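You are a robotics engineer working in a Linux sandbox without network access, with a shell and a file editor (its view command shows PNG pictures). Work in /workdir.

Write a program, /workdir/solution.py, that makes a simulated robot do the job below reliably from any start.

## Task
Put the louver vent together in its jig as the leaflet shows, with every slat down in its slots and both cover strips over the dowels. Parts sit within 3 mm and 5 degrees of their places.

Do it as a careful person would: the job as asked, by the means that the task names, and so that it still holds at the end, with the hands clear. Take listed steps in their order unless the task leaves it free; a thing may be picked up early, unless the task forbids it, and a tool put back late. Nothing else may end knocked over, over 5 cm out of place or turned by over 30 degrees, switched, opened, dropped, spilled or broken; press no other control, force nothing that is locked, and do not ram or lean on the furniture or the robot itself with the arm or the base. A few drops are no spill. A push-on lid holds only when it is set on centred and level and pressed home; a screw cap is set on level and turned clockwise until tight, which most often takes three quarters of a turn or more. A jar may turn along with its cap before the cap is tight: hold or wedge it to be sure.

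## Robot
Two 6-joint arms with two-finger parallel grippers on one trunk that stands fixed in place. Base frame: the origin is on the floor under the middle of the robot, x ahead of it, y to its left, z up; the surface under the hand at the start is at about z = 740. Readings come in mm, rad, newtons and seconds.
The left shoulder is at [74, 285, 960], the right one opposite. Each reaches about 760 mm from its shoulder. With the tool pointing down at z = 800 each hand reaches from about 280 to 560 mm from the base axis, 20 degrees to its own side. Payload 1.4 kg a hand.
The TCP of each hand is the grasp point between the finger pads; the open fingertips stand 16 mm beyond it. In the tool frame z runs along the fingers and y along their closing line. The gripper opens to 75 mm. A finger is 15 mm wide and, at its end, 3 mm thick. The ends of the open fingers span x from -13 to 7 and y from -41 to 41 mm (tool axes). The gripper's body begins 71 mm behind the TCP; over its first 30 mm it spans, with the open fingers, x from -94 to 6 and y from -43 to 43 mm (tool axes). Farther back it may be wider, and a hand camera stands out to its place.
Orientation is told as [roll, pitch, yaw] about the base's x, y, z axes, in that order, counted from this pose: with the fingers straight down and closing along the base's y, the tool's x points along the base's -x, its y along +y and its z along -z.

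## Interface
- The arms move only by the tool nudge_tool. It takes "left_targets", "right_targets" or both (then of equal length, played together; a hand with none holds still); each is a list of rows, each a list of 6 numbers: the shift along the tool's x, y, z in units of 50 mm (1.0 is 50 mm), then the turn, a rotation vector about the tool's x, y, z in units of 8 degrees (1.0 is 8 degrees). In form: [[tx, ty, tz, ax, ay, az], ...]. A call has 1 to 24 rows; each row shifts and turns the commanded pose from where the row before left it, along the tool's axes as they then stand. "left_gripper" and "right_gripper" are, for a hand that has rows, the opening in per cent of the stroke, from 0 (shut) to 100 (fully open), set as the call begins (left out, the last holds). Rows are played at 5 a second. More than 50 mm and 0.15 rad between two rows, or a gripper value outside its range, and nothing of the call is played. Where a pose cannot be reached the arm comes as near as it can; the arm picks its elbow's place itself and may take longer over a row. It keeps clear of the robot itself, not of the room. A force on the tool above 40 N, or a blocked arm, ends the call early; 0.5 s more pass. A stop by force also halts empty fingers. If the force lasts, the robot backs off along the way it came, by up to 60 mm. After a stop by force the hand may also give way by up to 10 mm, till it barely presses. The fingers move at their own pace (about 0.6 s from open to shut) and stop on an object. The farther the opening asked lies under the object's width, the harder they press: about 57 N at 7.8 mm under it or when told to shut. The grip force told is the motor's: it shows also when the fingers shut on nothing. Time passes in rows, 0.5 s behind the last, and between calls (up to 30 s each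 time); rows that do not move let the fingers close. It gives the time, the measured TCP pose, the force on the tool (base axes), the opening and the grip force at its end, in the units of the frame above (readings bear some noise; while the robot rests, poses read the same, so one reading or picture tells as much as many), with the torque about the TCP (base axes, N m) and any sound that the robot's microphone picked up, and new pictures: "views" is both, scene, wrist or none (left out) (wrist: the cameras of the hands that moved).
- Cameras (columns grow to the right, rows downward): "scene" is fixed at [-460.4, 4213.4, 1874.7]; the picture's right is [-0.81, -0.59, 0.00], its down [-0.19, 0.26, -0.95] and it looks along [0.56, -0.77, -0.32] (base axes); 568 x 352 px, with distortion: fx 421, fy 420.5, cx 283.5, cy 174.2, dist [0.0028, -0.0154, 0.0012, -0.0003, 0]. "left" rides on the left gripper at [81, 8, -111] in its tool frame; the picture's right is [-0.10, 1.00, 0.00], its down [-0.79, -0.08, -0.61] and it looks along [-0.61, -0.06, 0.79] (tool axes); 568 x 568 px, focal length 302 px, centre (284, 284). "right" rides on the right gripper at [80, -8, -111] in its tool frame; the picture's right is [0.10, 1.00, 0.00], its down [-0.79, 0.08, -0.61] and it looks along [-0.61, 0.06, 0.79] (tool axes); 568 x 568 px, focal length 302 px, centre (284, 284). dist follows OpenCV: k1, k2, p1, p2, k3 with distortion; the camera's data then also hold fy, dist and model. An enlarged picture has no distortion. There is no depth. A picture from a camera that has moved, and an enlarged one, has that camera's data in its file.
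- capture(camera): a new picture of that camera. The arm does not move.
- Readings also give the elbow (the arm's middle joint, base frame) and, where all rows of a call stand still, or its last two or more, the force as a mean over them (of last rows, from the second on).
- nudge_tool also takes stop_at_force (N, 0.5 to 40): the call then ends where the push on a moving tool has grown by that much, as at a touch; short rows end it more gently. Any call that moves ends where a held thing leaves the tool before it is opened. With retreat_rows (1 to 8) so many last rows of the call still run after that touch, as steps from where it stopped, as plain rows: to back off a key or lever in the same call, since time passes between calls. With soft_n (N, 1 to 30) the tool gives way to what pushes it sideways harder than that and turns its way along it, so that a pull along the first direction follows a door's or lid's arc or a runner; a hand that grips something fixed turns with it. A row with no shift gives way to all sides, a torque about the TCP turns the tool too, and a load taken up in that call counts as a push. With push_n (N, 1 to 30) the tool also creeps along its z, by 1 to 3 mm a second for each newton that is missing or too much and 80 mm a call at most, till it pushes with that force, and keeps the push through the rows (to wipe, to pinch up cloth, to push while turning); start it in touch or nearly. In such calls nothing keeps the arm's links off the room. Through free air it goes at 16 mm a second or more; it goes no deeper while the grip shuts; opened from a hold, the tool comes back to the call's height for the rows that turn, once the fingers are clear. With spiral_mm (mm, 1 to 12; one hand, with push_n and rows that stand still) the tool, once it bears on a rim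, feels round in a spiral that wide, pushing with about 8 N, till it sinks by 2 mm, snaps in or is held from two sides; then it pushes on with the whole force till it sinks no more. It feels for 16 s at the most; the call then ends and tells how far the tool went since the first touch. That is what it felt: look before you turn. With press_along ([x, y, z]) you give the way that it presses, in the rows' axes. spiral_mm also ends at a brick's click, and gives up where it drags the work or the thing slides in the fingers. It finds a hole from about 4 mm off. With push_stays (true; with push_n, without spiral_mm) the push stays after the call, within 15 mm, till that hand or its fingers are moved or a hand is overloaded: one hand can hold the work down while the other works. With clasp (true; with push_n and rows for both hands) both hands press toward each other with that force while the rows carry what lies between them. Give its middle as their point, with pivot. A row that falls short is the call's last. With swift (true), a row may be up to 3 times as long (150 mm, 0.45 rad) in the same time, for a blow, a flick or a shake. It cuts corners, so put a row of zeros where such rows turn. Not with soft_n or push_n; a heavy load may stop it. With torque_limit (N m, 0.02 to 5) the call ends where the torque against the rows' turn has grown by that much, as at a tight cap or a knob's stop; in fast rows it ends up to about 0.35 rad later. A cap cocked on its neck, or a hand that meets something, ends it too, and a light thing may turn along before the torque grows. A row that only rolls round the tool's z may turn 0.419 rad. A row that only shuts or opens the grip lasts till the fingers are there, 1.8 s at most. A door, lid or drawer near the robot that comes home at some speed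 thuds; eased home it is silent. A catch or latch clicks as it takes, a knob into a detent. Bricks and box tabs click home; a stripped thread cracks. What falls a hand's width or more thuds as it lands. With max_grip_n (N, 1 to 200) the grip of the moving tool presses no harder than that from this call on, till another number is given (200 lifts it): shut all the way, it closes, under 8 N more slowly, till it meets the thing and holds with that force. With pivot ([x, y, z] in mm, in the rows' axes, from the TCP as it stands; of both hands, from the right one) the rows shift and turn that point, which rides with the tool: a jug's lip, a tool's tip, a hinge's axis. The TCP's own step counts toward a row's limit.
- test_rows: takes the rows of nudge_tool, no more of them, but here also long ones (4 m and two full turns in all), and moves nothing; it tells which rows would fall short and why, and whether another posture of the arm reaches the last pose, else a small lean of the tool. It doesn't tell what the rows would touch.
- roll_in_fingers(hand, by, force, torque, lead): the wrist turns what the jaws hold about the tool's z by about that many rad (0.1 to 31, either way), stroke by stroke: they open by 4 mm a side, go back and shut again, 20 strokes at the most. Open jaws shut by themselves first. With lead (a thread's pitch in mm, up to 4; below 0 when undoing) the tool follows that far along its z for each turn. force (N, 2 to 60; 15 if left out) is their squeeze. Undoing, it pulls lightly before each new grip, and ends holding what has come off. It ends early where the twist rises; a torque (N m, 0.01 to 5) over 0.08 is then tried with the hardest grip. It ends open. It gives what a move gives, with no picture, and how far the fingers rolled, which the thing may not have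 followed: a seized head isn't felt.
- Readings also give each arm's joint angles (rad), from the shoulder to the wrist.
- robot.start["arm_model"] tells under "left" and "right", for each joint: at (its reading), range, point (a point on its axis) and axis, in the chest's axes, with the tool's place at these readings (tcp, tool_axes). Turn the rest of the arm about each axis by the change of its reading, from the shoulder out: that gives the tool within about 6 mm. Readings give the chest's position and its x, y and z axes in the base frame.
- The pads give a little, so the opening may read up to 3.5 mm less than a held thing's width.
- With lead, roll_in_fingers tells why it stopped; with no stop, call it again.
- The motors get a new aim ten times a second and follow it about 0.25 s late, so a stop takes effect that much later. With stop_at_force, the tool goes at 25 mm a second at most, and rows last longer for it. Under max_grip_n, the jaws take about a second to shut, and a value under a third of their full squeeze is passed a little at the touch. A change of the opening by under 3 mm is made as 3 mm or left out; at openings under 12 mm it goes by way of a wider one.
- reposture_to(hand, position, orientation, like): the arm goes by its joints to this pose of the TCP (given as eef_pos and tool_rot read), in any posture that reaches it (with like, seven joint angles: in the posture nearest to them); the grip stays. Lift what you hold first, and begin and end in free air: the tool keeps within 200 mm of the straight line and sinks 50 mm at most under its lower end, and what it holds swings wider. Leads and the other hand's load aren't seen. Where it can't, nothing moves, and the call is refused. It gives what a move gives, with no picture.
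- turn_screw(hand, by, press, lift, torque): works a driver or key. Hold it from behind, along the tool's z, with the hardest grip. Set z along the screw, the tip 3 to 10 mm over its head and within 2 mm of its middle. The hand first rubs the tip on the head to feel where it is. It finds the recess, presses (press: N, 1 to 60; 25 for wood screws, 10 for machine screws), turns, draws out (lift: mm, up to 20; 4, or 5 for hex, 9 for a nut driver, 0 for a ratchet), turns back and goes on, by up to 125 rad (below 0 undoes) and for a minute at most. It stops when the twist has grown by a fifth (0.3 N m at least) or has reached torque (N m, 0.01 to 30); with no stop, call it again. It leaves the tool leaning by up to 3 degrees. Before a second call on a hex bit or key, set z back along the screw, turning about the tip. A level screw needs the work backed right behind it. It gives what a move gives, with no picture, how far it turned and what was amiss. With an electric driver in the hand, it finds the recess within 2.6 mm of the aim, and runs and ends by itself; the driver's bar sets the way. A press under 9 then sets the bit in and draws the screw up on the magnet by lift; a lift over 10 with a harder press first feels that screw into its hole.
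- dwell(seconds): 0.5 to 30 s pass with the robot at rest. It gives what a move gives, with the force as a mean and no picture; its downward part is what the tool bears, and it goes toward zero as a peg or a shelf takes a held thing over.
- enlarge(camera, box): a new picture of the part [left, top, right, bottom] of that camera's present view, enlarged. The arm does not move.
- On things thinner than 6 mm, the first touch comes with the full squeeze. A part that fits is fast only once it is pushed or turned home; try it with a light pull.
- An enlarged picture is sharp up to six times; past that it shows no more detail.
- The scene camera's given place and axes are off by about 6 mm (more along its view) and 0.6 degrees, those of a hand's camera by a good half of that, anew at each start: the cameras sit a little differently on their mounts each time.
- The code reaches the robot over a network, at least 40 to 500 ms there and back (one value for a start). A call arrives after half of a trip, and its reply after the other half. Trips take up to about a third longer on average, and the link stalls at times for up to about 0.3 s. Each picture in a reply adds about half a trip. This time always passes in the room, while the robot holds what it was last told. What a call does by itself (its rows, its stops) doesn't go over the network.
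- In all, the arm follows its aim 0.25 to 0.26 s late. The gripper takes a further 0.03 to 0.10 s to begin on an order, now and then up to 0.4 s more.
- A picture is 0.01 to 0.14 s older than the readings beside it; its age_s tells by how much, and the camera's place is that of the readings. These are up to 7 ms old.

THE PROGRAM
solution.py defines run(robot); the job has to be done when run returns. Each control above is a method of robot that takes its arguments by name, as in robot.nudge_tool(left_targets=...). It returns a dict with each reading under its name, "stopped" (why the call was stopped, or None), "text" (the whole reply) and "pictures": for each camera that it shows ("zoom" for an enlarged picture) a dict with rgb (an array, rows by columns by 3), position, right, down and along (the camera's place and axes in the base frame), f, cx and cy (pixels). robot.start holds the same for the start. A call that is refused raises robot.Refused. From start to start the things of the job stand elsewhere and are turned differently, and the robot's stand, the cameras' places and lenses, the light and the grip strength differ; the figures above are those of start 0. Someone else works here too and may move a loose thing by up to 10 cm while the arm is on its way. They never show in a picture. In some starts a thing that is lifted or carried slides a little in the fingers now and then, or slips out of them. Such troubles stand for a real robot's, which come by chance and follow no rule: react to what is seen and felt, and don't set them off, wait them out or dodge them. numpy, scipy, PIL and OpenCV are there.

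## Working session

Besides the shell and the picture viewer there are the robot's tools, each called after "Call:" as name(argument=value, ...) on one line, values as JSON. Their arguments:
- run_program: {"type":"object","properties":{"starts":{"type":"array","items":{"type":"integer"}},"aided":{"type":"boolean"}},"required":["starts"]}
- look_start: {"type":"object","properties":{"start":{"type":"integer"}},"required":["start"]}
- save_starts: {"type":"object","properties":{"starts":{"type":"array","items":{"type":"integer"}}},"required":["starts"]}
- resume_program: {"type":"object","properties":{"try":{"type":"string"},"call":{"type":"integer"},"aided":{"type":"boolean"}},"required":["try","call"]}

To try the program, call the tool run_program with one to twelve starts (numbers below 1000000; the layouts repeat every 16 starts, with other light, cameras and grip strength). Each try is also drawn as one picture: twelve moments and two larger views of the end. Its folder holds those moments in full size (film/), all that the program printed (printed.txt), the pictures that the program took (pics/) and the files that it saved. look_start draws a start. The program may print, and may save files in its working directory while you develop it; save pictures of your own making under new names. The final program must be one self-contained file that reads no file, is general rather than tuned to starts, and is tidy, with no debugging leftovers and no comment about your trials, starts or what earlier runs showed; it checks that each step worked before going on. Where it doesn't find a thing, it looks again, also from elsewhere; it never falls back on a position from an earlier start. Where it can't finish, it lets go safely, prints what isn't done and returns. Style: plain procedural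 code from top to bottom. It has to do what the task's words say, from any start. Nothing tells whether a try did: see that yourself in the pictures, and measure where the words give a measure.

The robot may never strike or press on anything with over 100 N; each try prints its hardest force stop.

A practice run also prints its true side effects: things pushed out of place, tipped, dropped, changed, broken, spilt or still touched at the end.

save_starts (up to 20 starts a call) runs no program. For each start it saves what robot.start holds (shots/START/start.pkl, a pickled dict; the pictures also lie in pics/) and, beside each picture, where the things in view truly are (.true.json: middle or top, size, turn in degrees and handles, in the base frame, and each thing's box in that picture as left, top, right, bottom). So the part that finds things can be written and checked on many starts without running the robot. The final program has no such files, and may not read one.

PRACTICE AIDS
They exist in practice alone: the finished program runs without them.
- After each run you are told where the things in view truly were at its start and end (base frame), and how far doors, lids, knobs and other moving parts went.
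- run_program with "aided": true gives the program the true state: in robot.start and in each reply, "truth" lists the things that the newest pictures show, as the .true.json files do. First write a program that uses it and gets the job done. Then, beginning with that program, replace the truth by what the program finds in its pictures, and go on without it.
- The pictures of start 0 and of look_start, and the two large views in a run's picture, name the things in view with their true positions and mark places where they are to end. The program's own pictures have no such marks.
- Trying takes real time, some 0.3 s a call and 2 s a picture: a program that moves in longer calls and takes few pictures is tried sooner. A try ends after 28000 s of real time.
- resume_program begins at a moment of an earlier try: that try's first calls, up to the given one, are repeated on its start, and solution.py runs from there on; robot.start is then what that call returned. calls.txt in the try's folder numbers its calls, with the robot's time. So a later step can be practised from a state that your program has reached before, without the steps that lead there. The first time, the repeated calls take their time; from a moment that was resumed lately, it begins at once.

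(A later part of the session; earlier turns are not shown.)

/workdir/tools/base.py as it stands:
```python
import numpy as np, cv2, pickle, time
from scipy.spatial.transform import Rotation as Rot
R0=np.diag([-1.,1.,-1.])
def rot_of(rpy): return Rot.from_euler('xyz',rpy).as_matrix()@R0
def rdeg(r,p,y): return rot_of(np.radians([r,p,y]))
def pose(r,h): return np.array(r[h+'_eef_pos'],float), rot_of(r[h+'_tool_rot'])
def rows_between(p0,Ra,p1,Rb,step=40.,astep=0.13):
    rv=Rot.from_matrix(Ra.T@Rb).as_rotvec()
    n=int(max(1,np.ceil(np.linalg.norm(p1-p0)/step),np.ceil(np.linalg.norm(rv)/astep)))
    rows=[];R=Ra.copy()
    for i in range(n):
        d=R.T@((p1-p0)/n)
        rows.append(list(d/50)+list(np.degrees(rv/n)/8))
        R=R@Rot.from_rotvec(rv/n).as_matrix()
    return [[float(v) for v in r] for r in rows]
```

Call:
run_program(starts=[0], aided=true)

```text
start 0: the program ran to its end; ended at 28 s after 15 calls; force stops 0; side effects: none; picture: runs/003_start0/film.png
truly, at the start (base frame, mm): slotted stile middle [470.0, 347.0, 759.0], turned 6.0 degrees; short rail middle [579.0, -222.0, 759.0], turned -93.0 degrees; cover strip middle [470.0, 503.0, 746.0], turned 0.0 degrees; slotted stile middle [518.0, 438.0, 759.0], turned -3.0 degrees; short rail middle [713.0, -287.0, 759.0], turned 75.0 degrees; cover strip middle [543.0, 595.0, 746.0], turned -9.0 degrees; louver slat middle [311.0, -199.0, 766.0], turned -179.0 degrees; louver slat middle [339.0, -195.0, 766.0], turned -179.0 degrees; louver slat middle [367.0, -192.0, 766.0], turned -179.0 degrees; louver slat middle [395.0, -189.0, 766.0], turned -179.0 degrees; louver slat middle [423.0, -186.0, 766.0], turned -179.0 degrees; louver slat middle [450.0, -182.0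, 766.0], turned -179.0 degrees; louver slat middle [478.0, -179.0, 766.0], turned -179.0 degrees; louver slat middle [506.0, -176.0, 766.0], turned -179.0 degrees; dowel middle [350.0, -348.0, 774.0], turned -123.0 degrees; dowel middle [388.0, -373.0, 774.0], turned -123.0 degrees
truly, at the end (base frame, mm): slotted stile middle [470.0, 347.0, 759.0], turned 6.0 degrees; short rail middle [579.0, -222.0, 759.0], turned -93.0 degrees; cover strip middle [470.0, 503.0, 746.0], turned 0.0 degrees; slotted stile middle [518.0, 438.0, 759.0], turned -3.0 degrees; short rail middle [713.0, -287.0, 759.0], turned 75.0 degrees; cover strip middle [543.0, 595.0, 746.0], turned -9.0 degrees; louver slat middle [311.0, -199.0, 766.0], turned -179.0 degrees; louver slat middle [339.0, -195.0, 766.0], turned -179.0 degrees; louver slat middle [367.0, -192.0, 766.0], turned -179.0 degrees; louver slat middle [395.0, -189.0, 766.0], turned -179.0 degrees; louver slat middle [423.0, -186.0, 766.0], turned -179.0 degrees; louver slat middle [450.0, -182.0, 766.0], turned -179.0 degrees; louver slat middle [478.0, -179.0, 766.0], turned -179.0 degrees; louver slat middle [506.0, -176.0, 766.0], turned -179.0 degrees; slat comb middle [409.0, -187.0, 750.0], turned -83.0 degrees; dowel block middle [407.0, -385.0, 751.0], turned -123.0 degrees
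left [ 400.  100. 1000.] err [ 0.1  1.7 -0.5] [0.09 0.16 0.24] None [0.6, -1.0, -0.5] 2.0
time_s: 2.0
left_eef_pos: [400.1, 101.7, 999.5]
left_tool_rot: [0.002, -0.608, 0.003]
left_wrist_force: [0.6, -1.0, -0.5]
left_mean force: [1.18, -0.51, 0.71]
left_ft_torque: [-0.01, 0.01, -0.01]
left_width: 75.1
left_grip_force: 0.0
left_joint angles: [0.616, 0.138, 0.0, 1.658, 0.834, 1.909, 0.531]
left_elbow: [105.9, 268.0, 1221.8]
right_eef_pos: [330.6, -215.6, 962.9]
right_tool_rot: [0.005, 0.0, -0.002]
right_wrist_force: [-0.8, -0.6, -0.2]
right_mean force: [-0.12, 0.0, 0.09]
right_ft_torque: [0.02, -0.03, -0.01]
right_width: 75.1
right_grip_force: 0.1
right_joint angles: [0.258, 0.206, 0.0, 1.667, 1.269, 1.566, 0.262]
right_elbow: [130.9, -281.0, 1217.9]
left joints allow a turn about the tool's z of: [2.618, -1.571]
chest position: [0.1, -0.0, 959.9]
chest axes: [[1.0, 0.0, 0.0], [0.0, 1.0, 0.0], [0.0, 0.0, 1.0]]
dict_keys(['stopped', 'text', 'time_s', 'left_eef_pos', 'left_tool_rot', 'left_wrist_force', 'left_mean force', 'left_ft_torque', 'left_width', 'left_grip_force', 'left_joint angles', 'left_elbow', 'right_eef_pos', 'right_tool_rot', 'right_wrist_force', 'right_mean force', 'right_ft_torque', 'right_width', 'right_grip_force', 'right_joint angles', 'right_elbow', "left joints allow a turn about the tool's z of", 'chest position', 'chest axes', 'truth', 'pictures'])
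left [450. 100. 950.] err [-0.5  1.5 -2.2] [-0.2  -0.26  0.37] None [0.0, -1.3, 0.7] 3.7
left [480. 100. 900.] err [1.3 0.7 2.4] [ 0.  -0.4  0. ] None [-0.6, 0.8, -0.1] 6.7
left [430. 100. 950.] err [0.  1.5 1.8] [ 0.17 -0.29 -0.11] None [-0.6, -0.6, 0.1] 8.5
left [480. 400. 900.] err [-3.3  3.5  2.5] [ 0.52 -0.17  0.4 ] None [-2.4, -0.5, -1.3] 11.4
left [600. 400. 900.] err [-93.8   2.6   0.7] [ 0.69 -0.92  0.18] None [-2.9, -1.6, -0.8] 12.4
left [480. 450. 900.] err [-95.8  -1.1  -1.2] [ 0.    0.17 -0.16] None [-1.3, -0.3, 0.1] 16.2
left [480. 400. 850.] err [-95.1  -0.1  -2.5] [-0.11  0.17  0.01] None [0.4, -0.2, -0.4] 17.9
right [ 550. -220.  900.] err [-44.    4.3   8.1] [ 0.28 -1.6  -0.11] None [-4.1, -0.7, -1.1] 19.7
right [ 650. -220.  900.] err [-135.1    5.2    9.7] [ 0.68 -3.38 -0.09] None [-4.4, -0.8, -1.9] 20.7
right [ 380. -360.  900.] err [-149.5    3.5   11.1] [-0.17 -0.23 -0.  ] None [0.5, -0.2, 0.5] 23.6
right [ 400. -190.  870.] err [-146.8    3.8   11.8] [ 0.4  -0.57  0.22] None [-0.7, 0.7, 0.3] 27.4
```

```bash
cd /workdir; ls runs/003_start0 runs/003_start0/pics; cat runs/003_start0/calls.txt | cut -c1-200 | head; cat runs/003_start0/pics/*zoom*.json | head -3
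```

```text
runs/003_start0:
calls.txt
film
film.png
log.pkl
pics
printed.txt
solution.py

runs/003_start0/pics:
000_left.json
000_left.png
000_right.json
000_right.png
000_scene.json
000_scene.png
001_left.json
001_left.png
002_left.json
002_left.png
003_zoom.json
003_zoom.png
004_zoom.json
004_zoom.png
005_zoom.json
005_zoom.png
006_left.json
006_left.png
008_left.json
008_left.png
009_left.json
009_left.png
010_left.json
010_left.png
012_left.json
012_left.png
013_left.json
013_left.png
015_right.json
015_right.png
016_right.json
016_right.png
017_right.json
017_right.png
019_right.json
019_right.png
1 2.0 s nudge_tool
2 3.7 s nudge_tool
3 4.0 s enlarge
4 4.4 s enlarge
5 4.7 s enlarge
6 6.7 s nudge_tool
7 8.5 s nudge_tool
8 11.4 s nudge_tool
9 12.4 s nudge_tool
10 16.2 s nudge_tool
{"position": [315.2, 108.9, 967.8], "right": [0.0625, 0.9959, 0.0655], "down": [0.118, -0.0726, 0.9904], "along": [0.991, -0.0542, -0.1221], "f": 571.7, "cx": 348.4, "cy": 537.7, "age_s": 0.054}{"position": [315.2, 108.9, 967.8], "right": [0.0625, 0.9959, 0.0655], "down": [0.1181, -0.0726, 0.9904], "along": [0.991, -0.0542, -0.1221], "f": 603.9, "cx": 568.0, "cy": 568.0, "age_s": 0.026}{"position": [315.2, 108.9, 967.8], "right": [0.0625, 0.9959, 0.0655], "down": [0.1181, -0.0726, 0.9904], "along": [0.991, -0.0542, -0.1222], "f": 603.9, "cx": 0.0, "cy": 568.0, "age_s": 0.035}
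```

View /workdir/runs/003_start0/film.png

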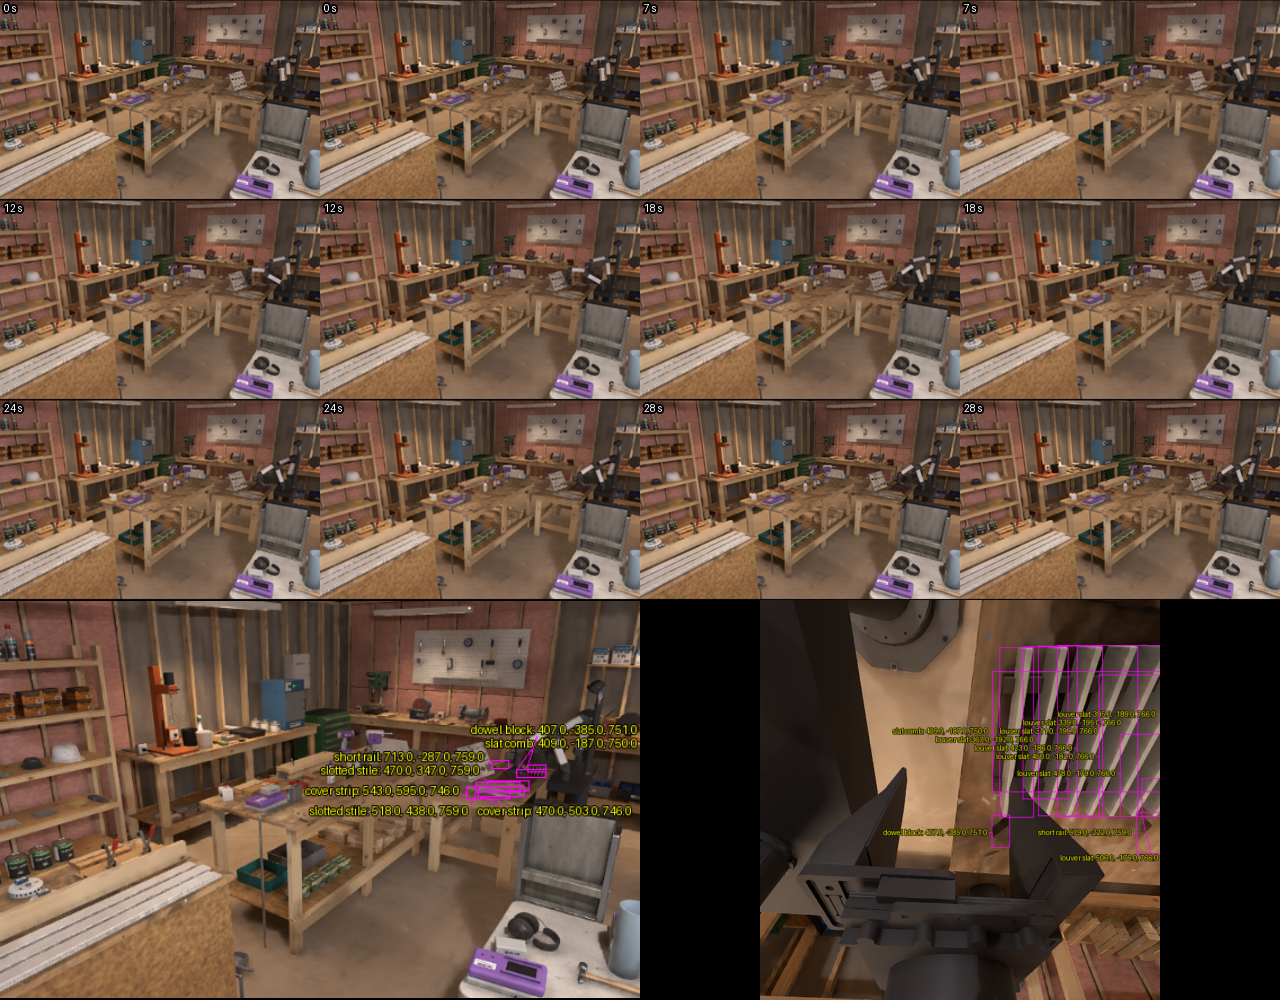

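```bash
cd /workdir; cat > tools/mont.py <<'EOF'
import sys,cv2,numpy as np
# usage: mont.py out cols scale [rot] files...
out,cols,scale=sys.argv[1],int(sys.argv[2]),float(sys.argv[3])
fs=sys.argv[4:]
rot=False
if fs[0]=='rot': rot=True; fs=fs[1:]
ims=[]
for f in fs:
    im=cv2.imread(f)
    if rot: im=im[::-1,::-1].copy()
    im=cv2.resize(im,None,fx=scale,fy=scale,interpolation=cv2.INTER_CUBIC if scale>1 else cv2.INTER_AREA)
    cv2.putText(im,f.split('/')[-1],(4,14),0,0.5,(0,255,255),1)
    ims.append(im)
H=max(i.shape[0] for i in ims);W=max(i.shape[1] for i in ims)
rows=(len(ims)+cols-1)//cols
M=np.zeros((rows*H,cols*W,3),np.uint8)
for k,i in enumerate(ims): M[k//cols*H:k//cols*H+i.shape[0],k%cols*W:k%cols*W+i.shape[1]]=i
cv2.imwrite(out,M,[cv2.IMWRITE_JPEG_QUALITY,92])
EOF
P=runs/003_start0/pics; python3 tools/mont.py view/a.jpg 3 1 rot $P/001_left.png $P/002_left.png $P/003_zoom.png $P/006_left.png $P/008_left.png $P/009_left.png
```

```text
(no output)
```

View /workdir/view/a.jpg

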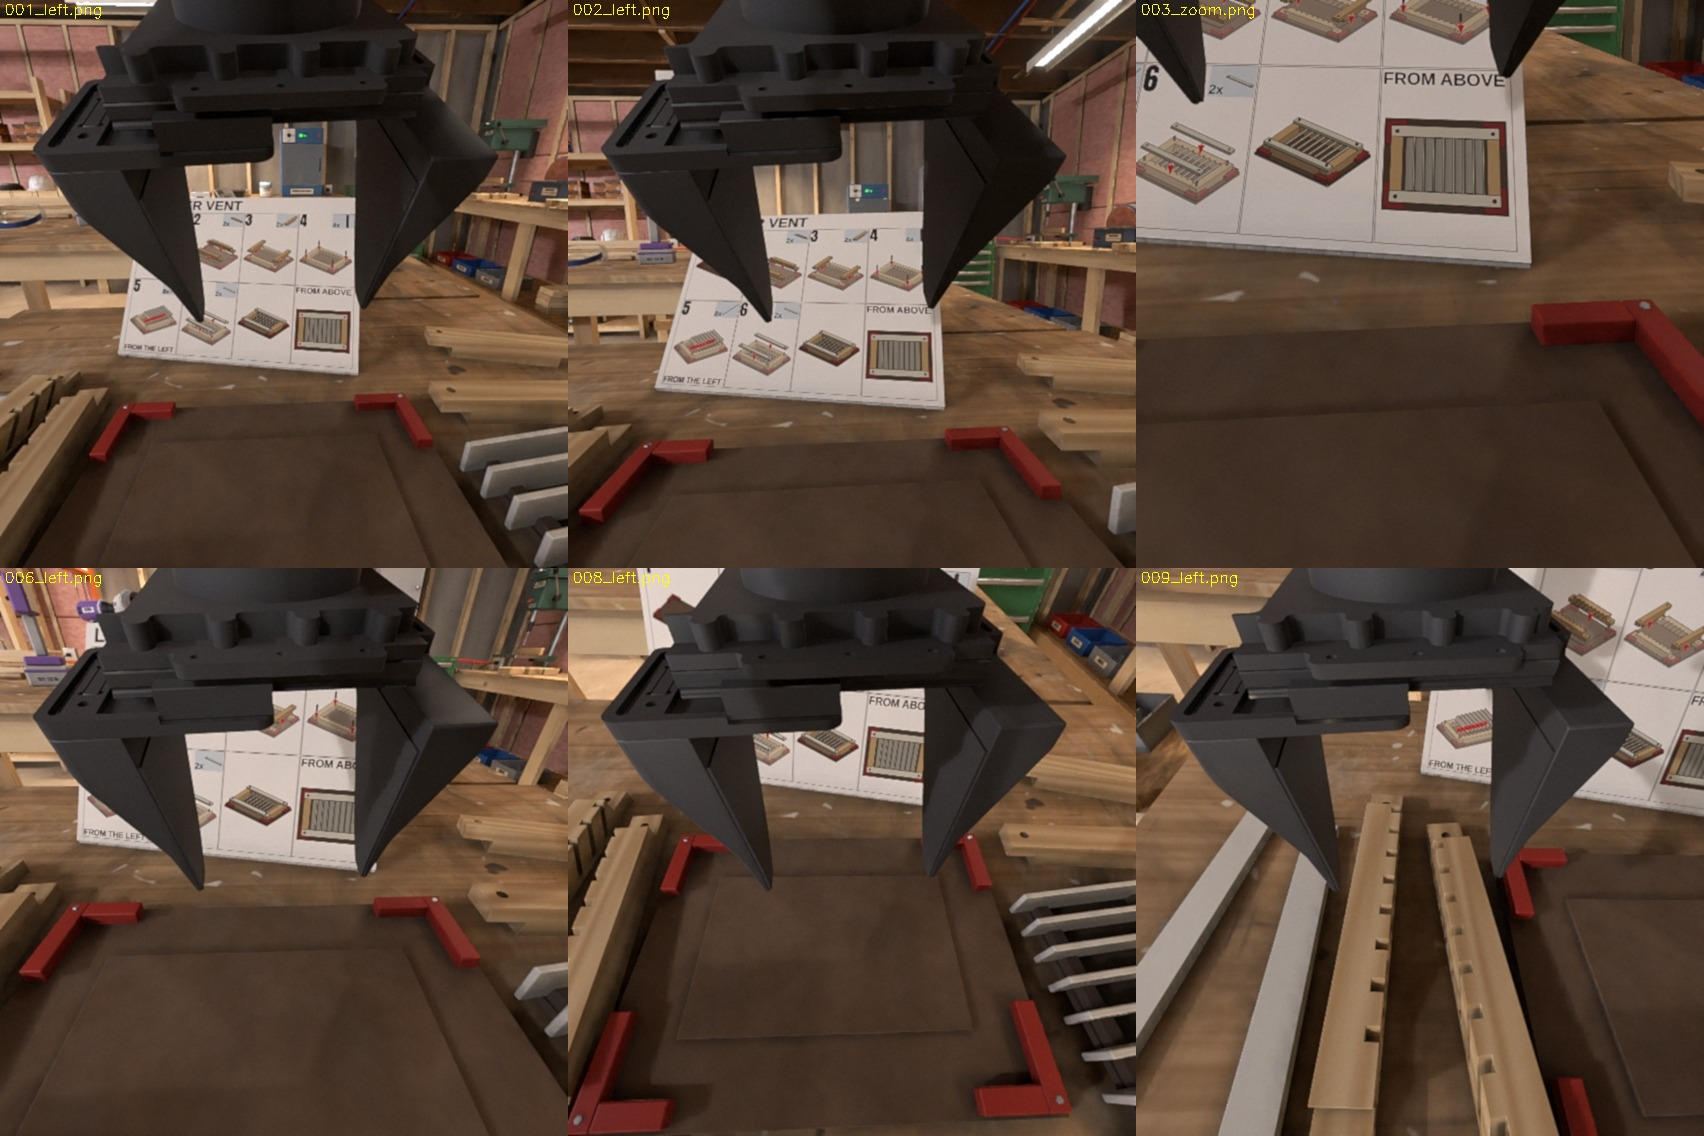

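```bash
cd /workdir; cat > tools/kin.py <<'EOF'
import numpy as np, pickle
from scipy.spatial.transform import Rotation as Rot
from base import *
IDX=[0,1,3,4,5,6]
def expm(a,t):
    K=np.array([[0,-a[2],a[1]],[a[2],0,-a[0]],[-a[1],a[0],0]])
    return np.eye(3)+np.sin(t)*K+(1-np.cos(t))*K@K
class Arm:
    def __init__(s,start,h):
        m=start['arm_model'][h]; c=np.array(start['chest position'])
        s.at=np.array(m['at'])[IDX]; s.rng=np.array(m['range'])[IDX]
        s.pt=np.array(m['point'])[IDX]+c; s.ax=np.array(m['axis'])[IDX]; s.ax/=np.linalg.norm(s.ax,axis=1)[:,None]
        s.p=np.array(m['tcp'])+c; s.R=Rot.from_matrix(np.array(m['tool_axes']).T).as_matrix()
    def fk(s,q,jac=False):
        R=np.eye(3);t=np.zeros(3);A=[];P=[]
        for i in range(6):
            A.append(R@s.ax[i]);P.append(R@s.pt[i]+t)
            E=expm(s.ax[i],q[i]-s.at[i])
            t=t+R@(s.pt[i]-E@s.pt[i]);R=R@E
        p=R@s.p+t
        if jac:
            A=np.array(A);P=np.array(P)
            return p,R@s.R,np.vstack([np.cross(A,p-P).T,A.T]),P
        return p,R@s.R
    def ik(s,p,R,q=None,it=60):
        q=(s.at if q is None else q).copy()
        for _ in range(it):
            a,B,J,_=s.fk(q,True)
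            e=np.r_[p-a,300*Rot.from_matrix(R@B.T).as_rotvec()]
            if np.abs(e).max()<0.05: break
            J=J*np.array([1,1,1,300,300,300])[:,None]
            dq=np.linalg.solve(J.T@J+25*np.eye(6),J.T@e)
            dq*=min(1,0.4/np.abs(dq).max())
            q=np.clip(q+dq,s.rng[:,0],s.rng[:,1])
        return q,np.linalg.norm(e)
EOF
cat > /tmp/t.py <<'EOF'
import sys; sys.path.insert(0,'tools')
from kin import *
st=pickle.load(open('shots/0/start.pkl','rb'))
L=pickle.load(open('runs/003_start0/log.pkl','rb'))
arms={h:Arm(st,h) for h in ('left','right')}
for r in L:
    for h in arms:
        if h+'_joint angles' in r:
            q=np.array(r[h+'_joint angles'])[IDX]
            p,R=arms[h].fk(q); a,B=pose(r,h)
            print(h,q,a,np.round(p-a,1),np.round(np.degrees(Rot.from_matrix(R@B.T).as_rotvec()),2))
a=arms['left']
for z in (760,800,850,900,950):
  for pit in (0,-10,-20,-30,-40):
    for yaw in (0,90):
      ok=[]
      for x in range(100,900,10):
        R=rdeg(0,pit,0)@Rot.from_euler('z',yaw,degrees=True).as_matrix()
        q,e=a.ik(np.array([x,300,z]),R)
        if e<1: ok.append(x)
      print(z,pit,yaw,(ok[0],ok[-1]) if ok else None,end=' | ')
    print()
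print([t for t in L[-1]['truth']] if isinstance(L[-1]['truth'],list) else L[-1]['truth'])
EOF
python3 /tmp/t.py | cut -c1-2500
```

```text
left [0.616 0.138 1.658 0.834 1.909 0.531] [400.1 101.7 999.5] [-0.1 -0.3 -0.7] [-0.    0.18  0.04]
right [0.258 0.206 1.667 1.269 1.566 0.262] [ 330.6 -215.6  962.9] [ 0.2 -0.3 -0.5] [-0.03  0.09 -0.11]
left [0.581 0.192 1.883 0.365 1.972 0.44 ] [449.5 101.5 947.8] [ 0.3 -0.2  0.7] [-0.09 -0.06 -0.05]
right [0.258 0.206 1.667 1.269 1.566 0.262] [ 330.6 -215.7  962.9] [ 0.2 -0.2 -0.5] [-0.03  0.09 -0.11]
left [0.457 0.637 1.286 0.895 1.724 0.431] [481.3 100.7 902.4] [ 0.7 -0.   0.2] [-0.08 -0.05 -0.06]
right [0.258 0.206 1.667 1.269 1.566 0.262] [ 330.6 -215.7  962.9] [ 0.2 -0.2 -0.5] [-0.03  0.09 -0.11]
left [0.449 0.81  0.801 1.529 1.576 0.447] [430.  101.5 951.8] [-0.1  0.3 -0.3] [0.06 0.07 0.01]
right [0.258 0.206 1.667 1.269 1.566 0.262] [ 330.6 -215.7  962.9] [ 0.2 -0.2 -0.5] [-0.03  0.09 -0.11]
left [-0.218  0.853  0.92   1.363  1.578 -0.213] [476.7 403.5 902.5] [ 0.3 -0.3  0.1] [-0.04 -0.05 -0.11]
right [0.258 0.206 1.667 1.269 1.566 0.262] [ 330.6 -215.7  962.9] [ 0.2 -0.2 -0.5] [-0.03  0.09 -0.11]
left [-0.204  1.051  0.56   1.513  1.58  -0.201] [506.2 402.6 900.7] [-0.2  0.3 -0.5] [0.03 0.04 0.  ]
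right [0.258 0.206 1.667 1.269 1.566 0.262] [ 330.6 -215.7  962.9] [ 0.2 -0.2 -0.5] [-0.03  0.09 -0.11]
left [-0.536  0.442  1.607  1.094  1.573  1.031] [384.2 448.9 898.8] [ 0.3  0.4 -0.1] [ 0.07 -0.03 -0.05]
right [0.258 0.206 1.667 1.269 1.566 0.262] [ 330.6 -215.7  962.9] [ 0.2 -0.2 -0.5] [-0.03  0.09 -0.11]
left [-0.417  0.431  1.84   0.874  1.571  1.152] [384.9 399.9 847.5] [ 0.1  0.2 -0. ] [ 0.05  0.01 -0.11]
right [0.258 0.206 1.667 1.269 1.566 0.262] [ 330.6 -215.7  962.9] [ 0.2 -0.2 -0.5] [-0.03  0.09 -0.11]
left [-0.417  0.431  1.841  0.874  1.571  1.152] [384.8 399.9 847.5] [-0.1  0.  -0.2] [ 0.03  0.07 -0.11]
right [0.169 1.007 0.611 1.496 1.569 0.171] [ 506.  -215.7  908.1] [ 0.3 -0.2 -0.2] [0.08 0.06 0.  ]
left [-0.417  0.431  1.841  0.874  1.571  1.152] [384.8 399.9 847.5] [-0.1  0.  -0.2] [ 0.03  0.07 -0.11]
right [0.169 1.025 0.567 1.491 1.569 0.169] [ 514.9 -214.8  909.7] [-0.   0.2 -0.4] [-0.03  0.09  0.1 ]
left [-0.417  0.429  1.841  0.874  1.571  1.152] [384.7 399.8 847.5] [0.2 0.2 0.4] [ 0.07 -0.04 -0.11]
right [-0.255 -0.159  2.248  1.049  1.573 -0.255] [ 230.5 -356.5  911.1] [-0.1  0.3 -0.2] [-0.01  0.07  0.  ]
left [-0.417  0.429  1.841  0.874  1.571  1.152] [384.6 399.8 847.5] [0.3 0.2 0.4] [ 0.07 -0.04 -0.11]
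right [ 0.344 -0.19   2.398  0.922  1.567  1.911] [ 253.2 -186.2  881.8] [ 0.1  0.1 -0.2] [0.02 0.02 0.01]
760 0 0 (120, 550) | 760 0 90 (150, 590) | 
760 -10 0 (160, 590) | 760 -10 90 (190, 630) | 
760 -20 0 (200, 630) | 760 -20 90 (240, 670) | 
760 -30 0 (250, 670) | 760 -30 90 (280, 710) | 
760 -40 0 (290, 710) | 760 -40 90 (100, 750) | 
800 0 0 (100, 540) | 800 0 90 (100, 580) | 
800 -10 0 (100, 580) | 800 -10 90 (140, 630) | 
800 -20 0 (150, 630) | 800 -20 90 (210, 670) | 
800 -30 0 (210, 670) | 800 -30 90 (100, 710) | 
800 -40 0 (270, 710) | 800 -40 90 (100, 740) | 
850 0 0 (100, 530) | 850 0 90 (100, 570) | 
850 -10 0 (100, 570) | 850 -10 90 (100, 620) | 
850 -20 0 (100, 620) | 850 -20 90 (100, 660) | 
850 -30 0 (130, 660) | 850 -30 90 (100, 700) | 
850 -40 0 (180, 700) | 850 -40 90 (100, 740) | 
900 0 0 (100, 510) | 900 0 90 (100, 550) | 
900 -10 0 (100, 560) | 900 -10 90 (100, 600) | 
900 -20 0 (100, 600) | 900 -20 90 (100, 650) | 
900 -30 0 (110, 650) | 900 -30 90 (130, 690) | 
900 -40 0 (150, 690) | 900 -40 90 (100, 730) | 
950 0 0 (100, 470) | 950 0 90 (120, 510) | 
950 -10 0 (100, 530) | 950 -10 90 (120, 580) | 
950 -20 0 (100, 580) | 950 -20 90 (140, 630) | 
950 -30 0 (110, 630) | 950 -30 90 (150, 670) | 
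950 -40 0 (110, 670) | 950 -40 90 (170, 720) | 
[{'name': 'slotted stile', 'centre': [470.0, 347.0, 759.0], 'size': [336.0, 38.0, 38.0], 'yaw': 6.0, 'tilt': 0, 'foot_top_z': [740.0, 778.0]}, {'name': 'short rail', 'centre': [579.0, -222.0, 759.0], 'size': [240.0, 38.0, 38.0], 'yaw': -93.0, 'tilt': 0, 'foot_top_z': [740.0, 778.0]}, {'name': 'cover strip', 'centre': [470.0, 503.0, 746.0], 'size': [336.0, 34.0, 12.0], 'yaw': 0.0, 'tilt': 0, 'foot_top_z': [740.0, 752.0]}, {'name': 'slotted stile', 'centre': [518.0, 438.0, 759.0], 'size': [336.0, 38.0, 38.0], 'yaw': -3.0, 'tilt': 0, 'foot_top_z': [740.0, 778.0]}, {'name': 'short rail', 'centre': [713.0, -287.0, 759.0], 'size': [240.0, 38.0, 38.0], 'yaw': 75.0, 'tilt': 0, 'foot_top_z': [740.0, 778.0]}, {'name': 'cover strip', 'centre': [543.0, 595.0, 746.0], 'size': [336.0, 34.0, 12.0], 'yaw': -9.0, 'tilt': 0, 'foot_top_z': [740.0, 752.0]}, {'name': 'louver slat', 'centre': [311.0, -199.0, 766.0], 'size': [36.0, 183.0, 6.0], 'yaw': -179.0, 'tilt': 90, 'foot_top_z': [748.0, 784.0]}, {'name': 'louver slat', 'centre': [339.0, -195.0, 766.0], 'size': [36.0, 183.0, 6.0], 'yaw': -179.0, 'tilt': 90, 'foot_top_z': [748.0, 784.0]}, {'name': 'louver slat', 'centre': [367.0, -192.0, 766.0], 'size': [36.0, 183.0, 6.0], 'yaw': -179.0, 'tilt': 90, 'foot_top_z': [748.0, 784.0]}, {'name': 'louver slat', 'centre': [395.0, -189.0, 766.0], 'size': [36.0, 183.0, 6.0], 'yaw': -179.0, 'tilt': 90, 'foot_top_z': [748.0, 784.0]}, {'name': 'louver slat', 'centre': [423.0, -186.0, 766.0], 'size': [36.0, 183.0, 6.0], 'yaw': -179.0, 'tilt': 90, 'foot_top_z': [748.0, 784.0]}, {'name': 'louver slat', 'centre': [450.0, -182.0, 766.0], 'size': [36.0, 183.0, 6.0], 'yaw': -179.0, 'tilt': 90, 'foot_top_z': [748.0, 784.0]}, {'name': 'louver slat', 'centre': [478.0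, -179.0, 766.0], 'size': [36.0, 183.0, 6.0], 'yaw': -179.0, 'tilt': 90, 'foot_top_z': [748.0, 784.0]}, {'name': 'louver slat', 'centre': [506.0, -176.0, 766.0], 'size': [36.0, 183.0, 6.0], 'yaw': -179.0, 'tilt': 90, 'foot_top_z': [748.0, 784.0]}, {'name': 'slat comb', 'centre': [409.0, -187.0, 750.0], 'size': [140.0, 224.0, 20.0], 'yaw': -83.0, 'tilt': 0, 'foot_top_z': [740.0, 760.0]}, {'name': 'dowel block', 'centre': [407.0, -385.0, 751.0], 'size': [38.0, 180.0, 22.0], 'yaw': -123.0, 'tilt': 0, 'foot_top_z': [740.0, 762.0]}]
```

```bash
cd /workdir; cat tools/base.py > solution.py; sed -n '4,$p' tools/kin.py >> solution.py; cat >> solution.py <<'EOF'
LOG=[]
def run(robot):
    st={'r':robot.start}
    cmd={h:pose(robot.start,h) for h in ('left','right')}
    def go(h,p,R,views='wrist',**k):
        p=np.array(p,float)
        rows=rows_between(*pose(st['r'],h),p,R)+[[0.]*6]*2
        while rows:
            r=robot.nudge_tool(**{h+'_targets':rows[:24]},**({'views':views} if len(rows)<=24 and views else {}),**k)
            rows=rows[24:]
        st['r']=r
        q,Q=pose(r,h)
        print(h,p,'err',np.round(q-p,1),np.round(np.degrees(Rot.from_matrix(Q@R.T).as_rotvec()),2),r['stopped'],r[h+'_wrist_force'],r['time_s'])
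        LOG.append(r)
        return r
    def zoom(h,box): LOG.append(robot.enlarge(camera=h,box=box))
    r=go('left',[560,180,1030],rdeg(0,-62,0))
    for bx in (130,250):
        for by in (20,130): zoom('left',[bx,by,bx+170,by+170])
    # command tracking test
    for i in range(4):
        r=robot.nudge_tool(left_targets=[[0.]*6]*2); print('zero',r['left_eef_pos'])
    for i in range(8):
        r=robot.nudge_tool(left_targets=[[0,0.01,0,0,0,0],[0.]*6]); print('small',r['left_eef_pos'])
    for i in range(8):
        r=robot.nudge_tool(left_targets=[[0,-0.01,0,0,0,0],[0.]*6]); print('small',r['left_eef_pos'])
    st['r']=r
    r=go('left',[480,400,900],rdeg(0,0,0))
    r=go('left',[400,400,830],rdeg(0,10,0))
    r=go('left',[480,450,830],rdeg(0,0,60))
    r=go('left',[400,470,830],rdeg(0,0,90))
    r=go('left',[450,330,830],rdeg(0,0,-90))
    r=go('left',[450,520,830],rdeg(0,0,0))
    r=go('right',[500,-220,880],rdeg(0,0,0))
    r=go('right',[620,-220,850],rdeg(0,-20,0))
    r=go('right',[430,-360,880],rdeg(0,0,0))
    r=go('right',[420,-220,870],rdeg(0,0,90))
    pickle.dump(LOG,open('log.pkl','wb'))
EOF
```

```text
(no output)
```

Call:
run_program(starts=[0], aided=true)

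```text
start 0: the program ran to its end; ended at 58 s after 36 calls; force stops 0; side effects: none; picture: runs/004_start0/film.png
truly, at the start (base frame, mm): slotted stile middle [470.0, 347.0, 759.0], turned 6.0 degrees; short rail middle [579.0, -222.0, 759.0], turned -93.0 degrees; cover strip middle [470.0, 503.0, 746.0], turned 0.0 degrees; slotted stile middle [518.0, 438.0, 759.0], turned -3.0 degrees; short rail middle [713.0, -287.0, 759.0], turned 75.0 degrees; cover strip middle [543.0, 595.0, 746.0], turned -9.0 degrees; louver slat middle [311.0, -199.0, 766.0], turned -179.0 degrees; louver slat middle [339.0, -195.0, 766.0], turned -179.0 degrees; louver slat middle [367.0, -192.0, 766.0], turned -179.0 degrees; louver slat middle [395.0, -189.0, 766.0], turned -179.0 degrees; louver slat middle [423.0, -186.0, 766.0], turned -179.0 degrees; louver slat middle [450.0, -182.0, 766.0], turned -179.0 degrees; louver slat middle [478.0, -179.0, 766.0], turned -179.0 degrees; louver slat middle [506.0, -176.0, 766.0], turned -179.0 degrees; dowel middle [350.0, -348.0, 774.0], turned -123.0 degrees; dowel middle [388.0, -373.0, 774.0], turned -123.0 degrees
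truly, at the end (base frame, mm): slotted stile middle [470.0, 347.0, 759.0], turned 6.0 degrees; short rail middle [579.0, -222.0, 759.0], turned -93.0 degrees; cover strip middle [470.0, 503.0, 746.0], turned 0.0 degrees; slotted stile middle [518.0, 438.0, 759.0], turned -3.0 degrees; cover strip middle [543.0, 595.0, 746.0], turned -9.0 degrees; louver slat middle [311.0, -199.0, 766.0], turned -179.0 degrees; louver slat middle [339.0, -195.0, 766.0], turned -179.0 degrees; louver slat middle [367.0, -192.0, 766.0], turned -179.0 degrees; louver slat middle [395.0, -189.0, 766.0], turned -179.0 degrees; louver slat middle [423.0, -186.0, 766.0], turned -179.0 degrees; louver slat middle [450.0, -182.0, 766.0], turned -179.0 degrees; louver slat middle [478.0, -179.0, 766.0], turned -179.0 degrees; louver slat middle [506.0, -176.0, 766.0], turned -179.0 degrees; slat comb middle [409.0, -187.0, 750.0], turned -83.0 degrees; dowel block middle [407.0, -385.0, 751.0], turned -123.0 degrees
left [ 560.  180. 1030.] err [-2.   0.1  2.8] [-0.18 -0.51  0.33] None [-0.2, -0.6, -0.8] 2.9
zero [558.0, 180.2, 1032.7]
zero [558.0, 180.2, 1032.7]
zero [558.0, 180.2, 1032.7]
zero [558.0, 180.2, 1032.6]
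small [558.0, 180.2, 1032.6]
small [558.5, 180.6, 1031.9]
small [558.5, 180.6, 1031.9]
small [558.9, 182.2, 1031.6]
small [558.9, 182.2, 1031.6]
small [558.6, 182.3, 1031.1]
small [558.9, 183.1, 1031.2]
small [558.9, 183.2, 1031.2]
small [558.9, 183.2, 1031.2]
small [558.8, 182.9, 1031.3]
small [558.9, 182.1, 1031.2]
small [558.9, 182.1, 1031.2]
small [558.9, 182.1, 1031.2]
small [558.6, 181.3, 1030.9]
small [558.6, 181.4, 1030.9]
small [558.5, 180.8, 1031.0]
left [480. 400. 900.] err [2.2 1.8 0.4] [0.11 0.   0.17] None [-1.6, 0.0, -0.6] 29.7
left [400. 400. 830.] err [-1.5 -1.  -1.6] [-0.28  0.6  -0.06] None [0.2, -0.6, -0.1] 31.5
left [480. 450. 830.] err [ 0.5 -1.5  3.7] [ 0.29 -0.3  -0.18] None [1.3, 1.1, -0.2] 34.5
left [400. 470. 830.] err [ 0.7  0.2 -4.9] [ 0.    0.29 -0.33] None [1.0, 0.4, 0.4] 36.8
left [450. 330. 830.] err [-0.5  0.2  2.8] [-0.11 -0.    0.5 ] None [-0.4, 0.3, 0.2] 43.8
left [450. 520. 830.] err [ 2.2 -0.2  2.6] [ 0.28 -0.69 -0.4 ] None [-0.2, 0.2, 0.3] 47.6
right [ 500. -220.  880.] err [2.4 1.5 0.3] [ 0.11 -0.23 -0.06] None [0.0, -0.5, -0.2] 49.8
right [ 620. -220.  850.] err [-26.3  -0.1  -5.5] [-0.11  4.99 -0.03] None [-0.4, 0.4, 1.7] 51.5
right [ 430. -360.  880.] err [ 5.4 -0.7  4.4] [-0.17 -1.2   0.11] None [1.3, 0.7, 0.1] 53.9
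right [ 420. -220.  870.] err [-3.8 -0.5  1.7] [ 0.11 -0.12 -0.5 ] None [-0.1, -0.3, 0.0] 57.7
```

```bash
cd /workdir; P=runs/004_start0/pics; ls $P | grep png | tr '\n' ' '; python3 tools/mont.py view/a.jpg 2 1.4 rot $P/005_zoom.png $P/003_zoom.png $P/004_zoom.png $P/002_zoom.png
```

```text
000_left.png 000_right.png 000_scene.png 001_left.png 002_zoom.png 003_zoom.png 004_zoom.png 005_zoom.png 030_left.png 032_left.png 033_left.png 034_left.png 038_left.png 039_left.png 041_right.png 042_right.png 043_right.png 045_right.png 
```

View /workdir/view/a.jpg

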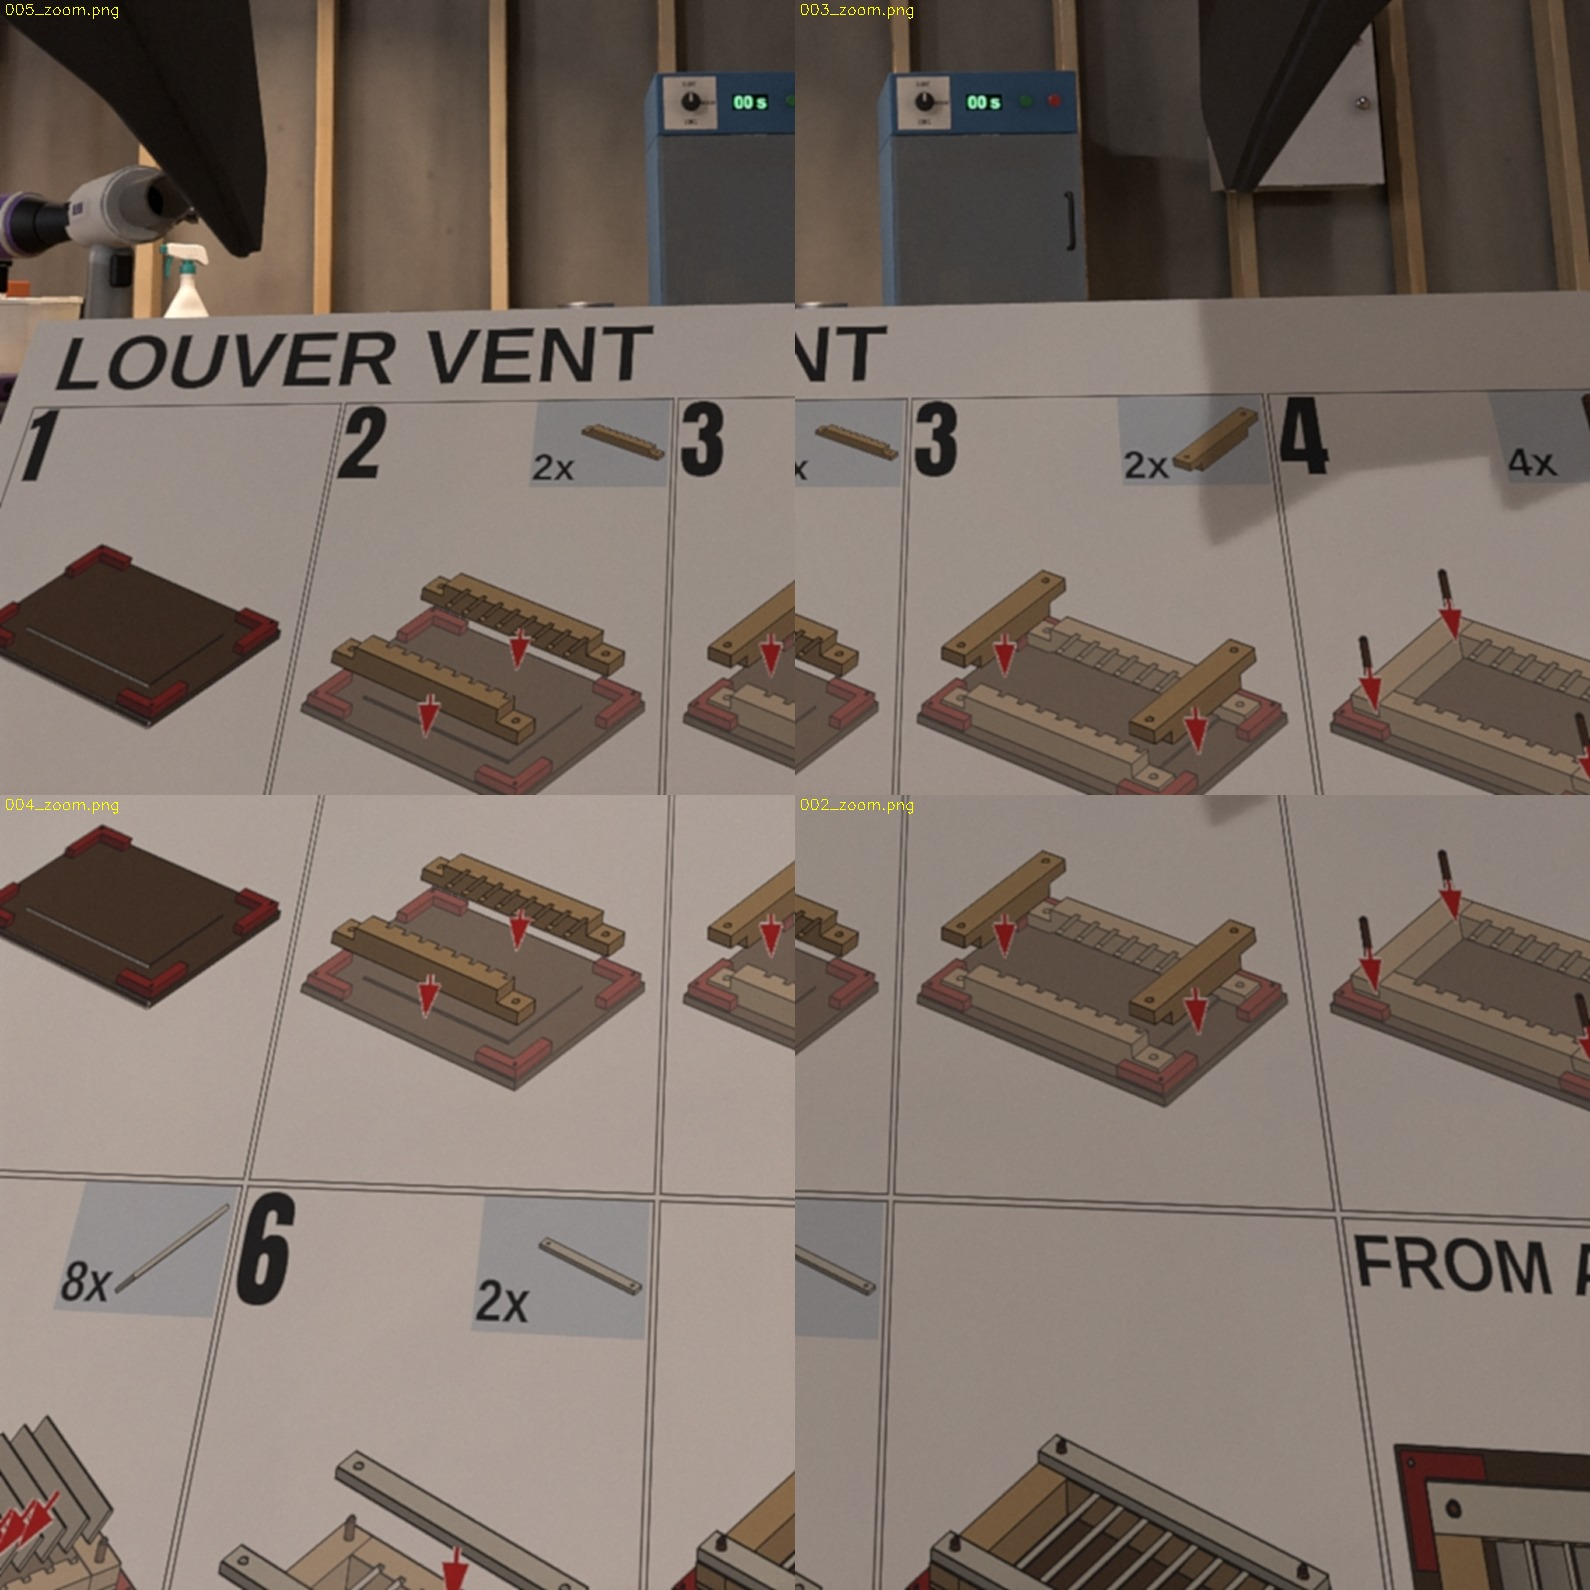

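```bash
cd /workdir; P=runs/004_start0/pics; python3 tools/mont.py view/a.jpg 4 0.9 rot $P/001_left.png $P/03[0-9]_left.png $P/04*_right.png
```

```text
(no output)
```

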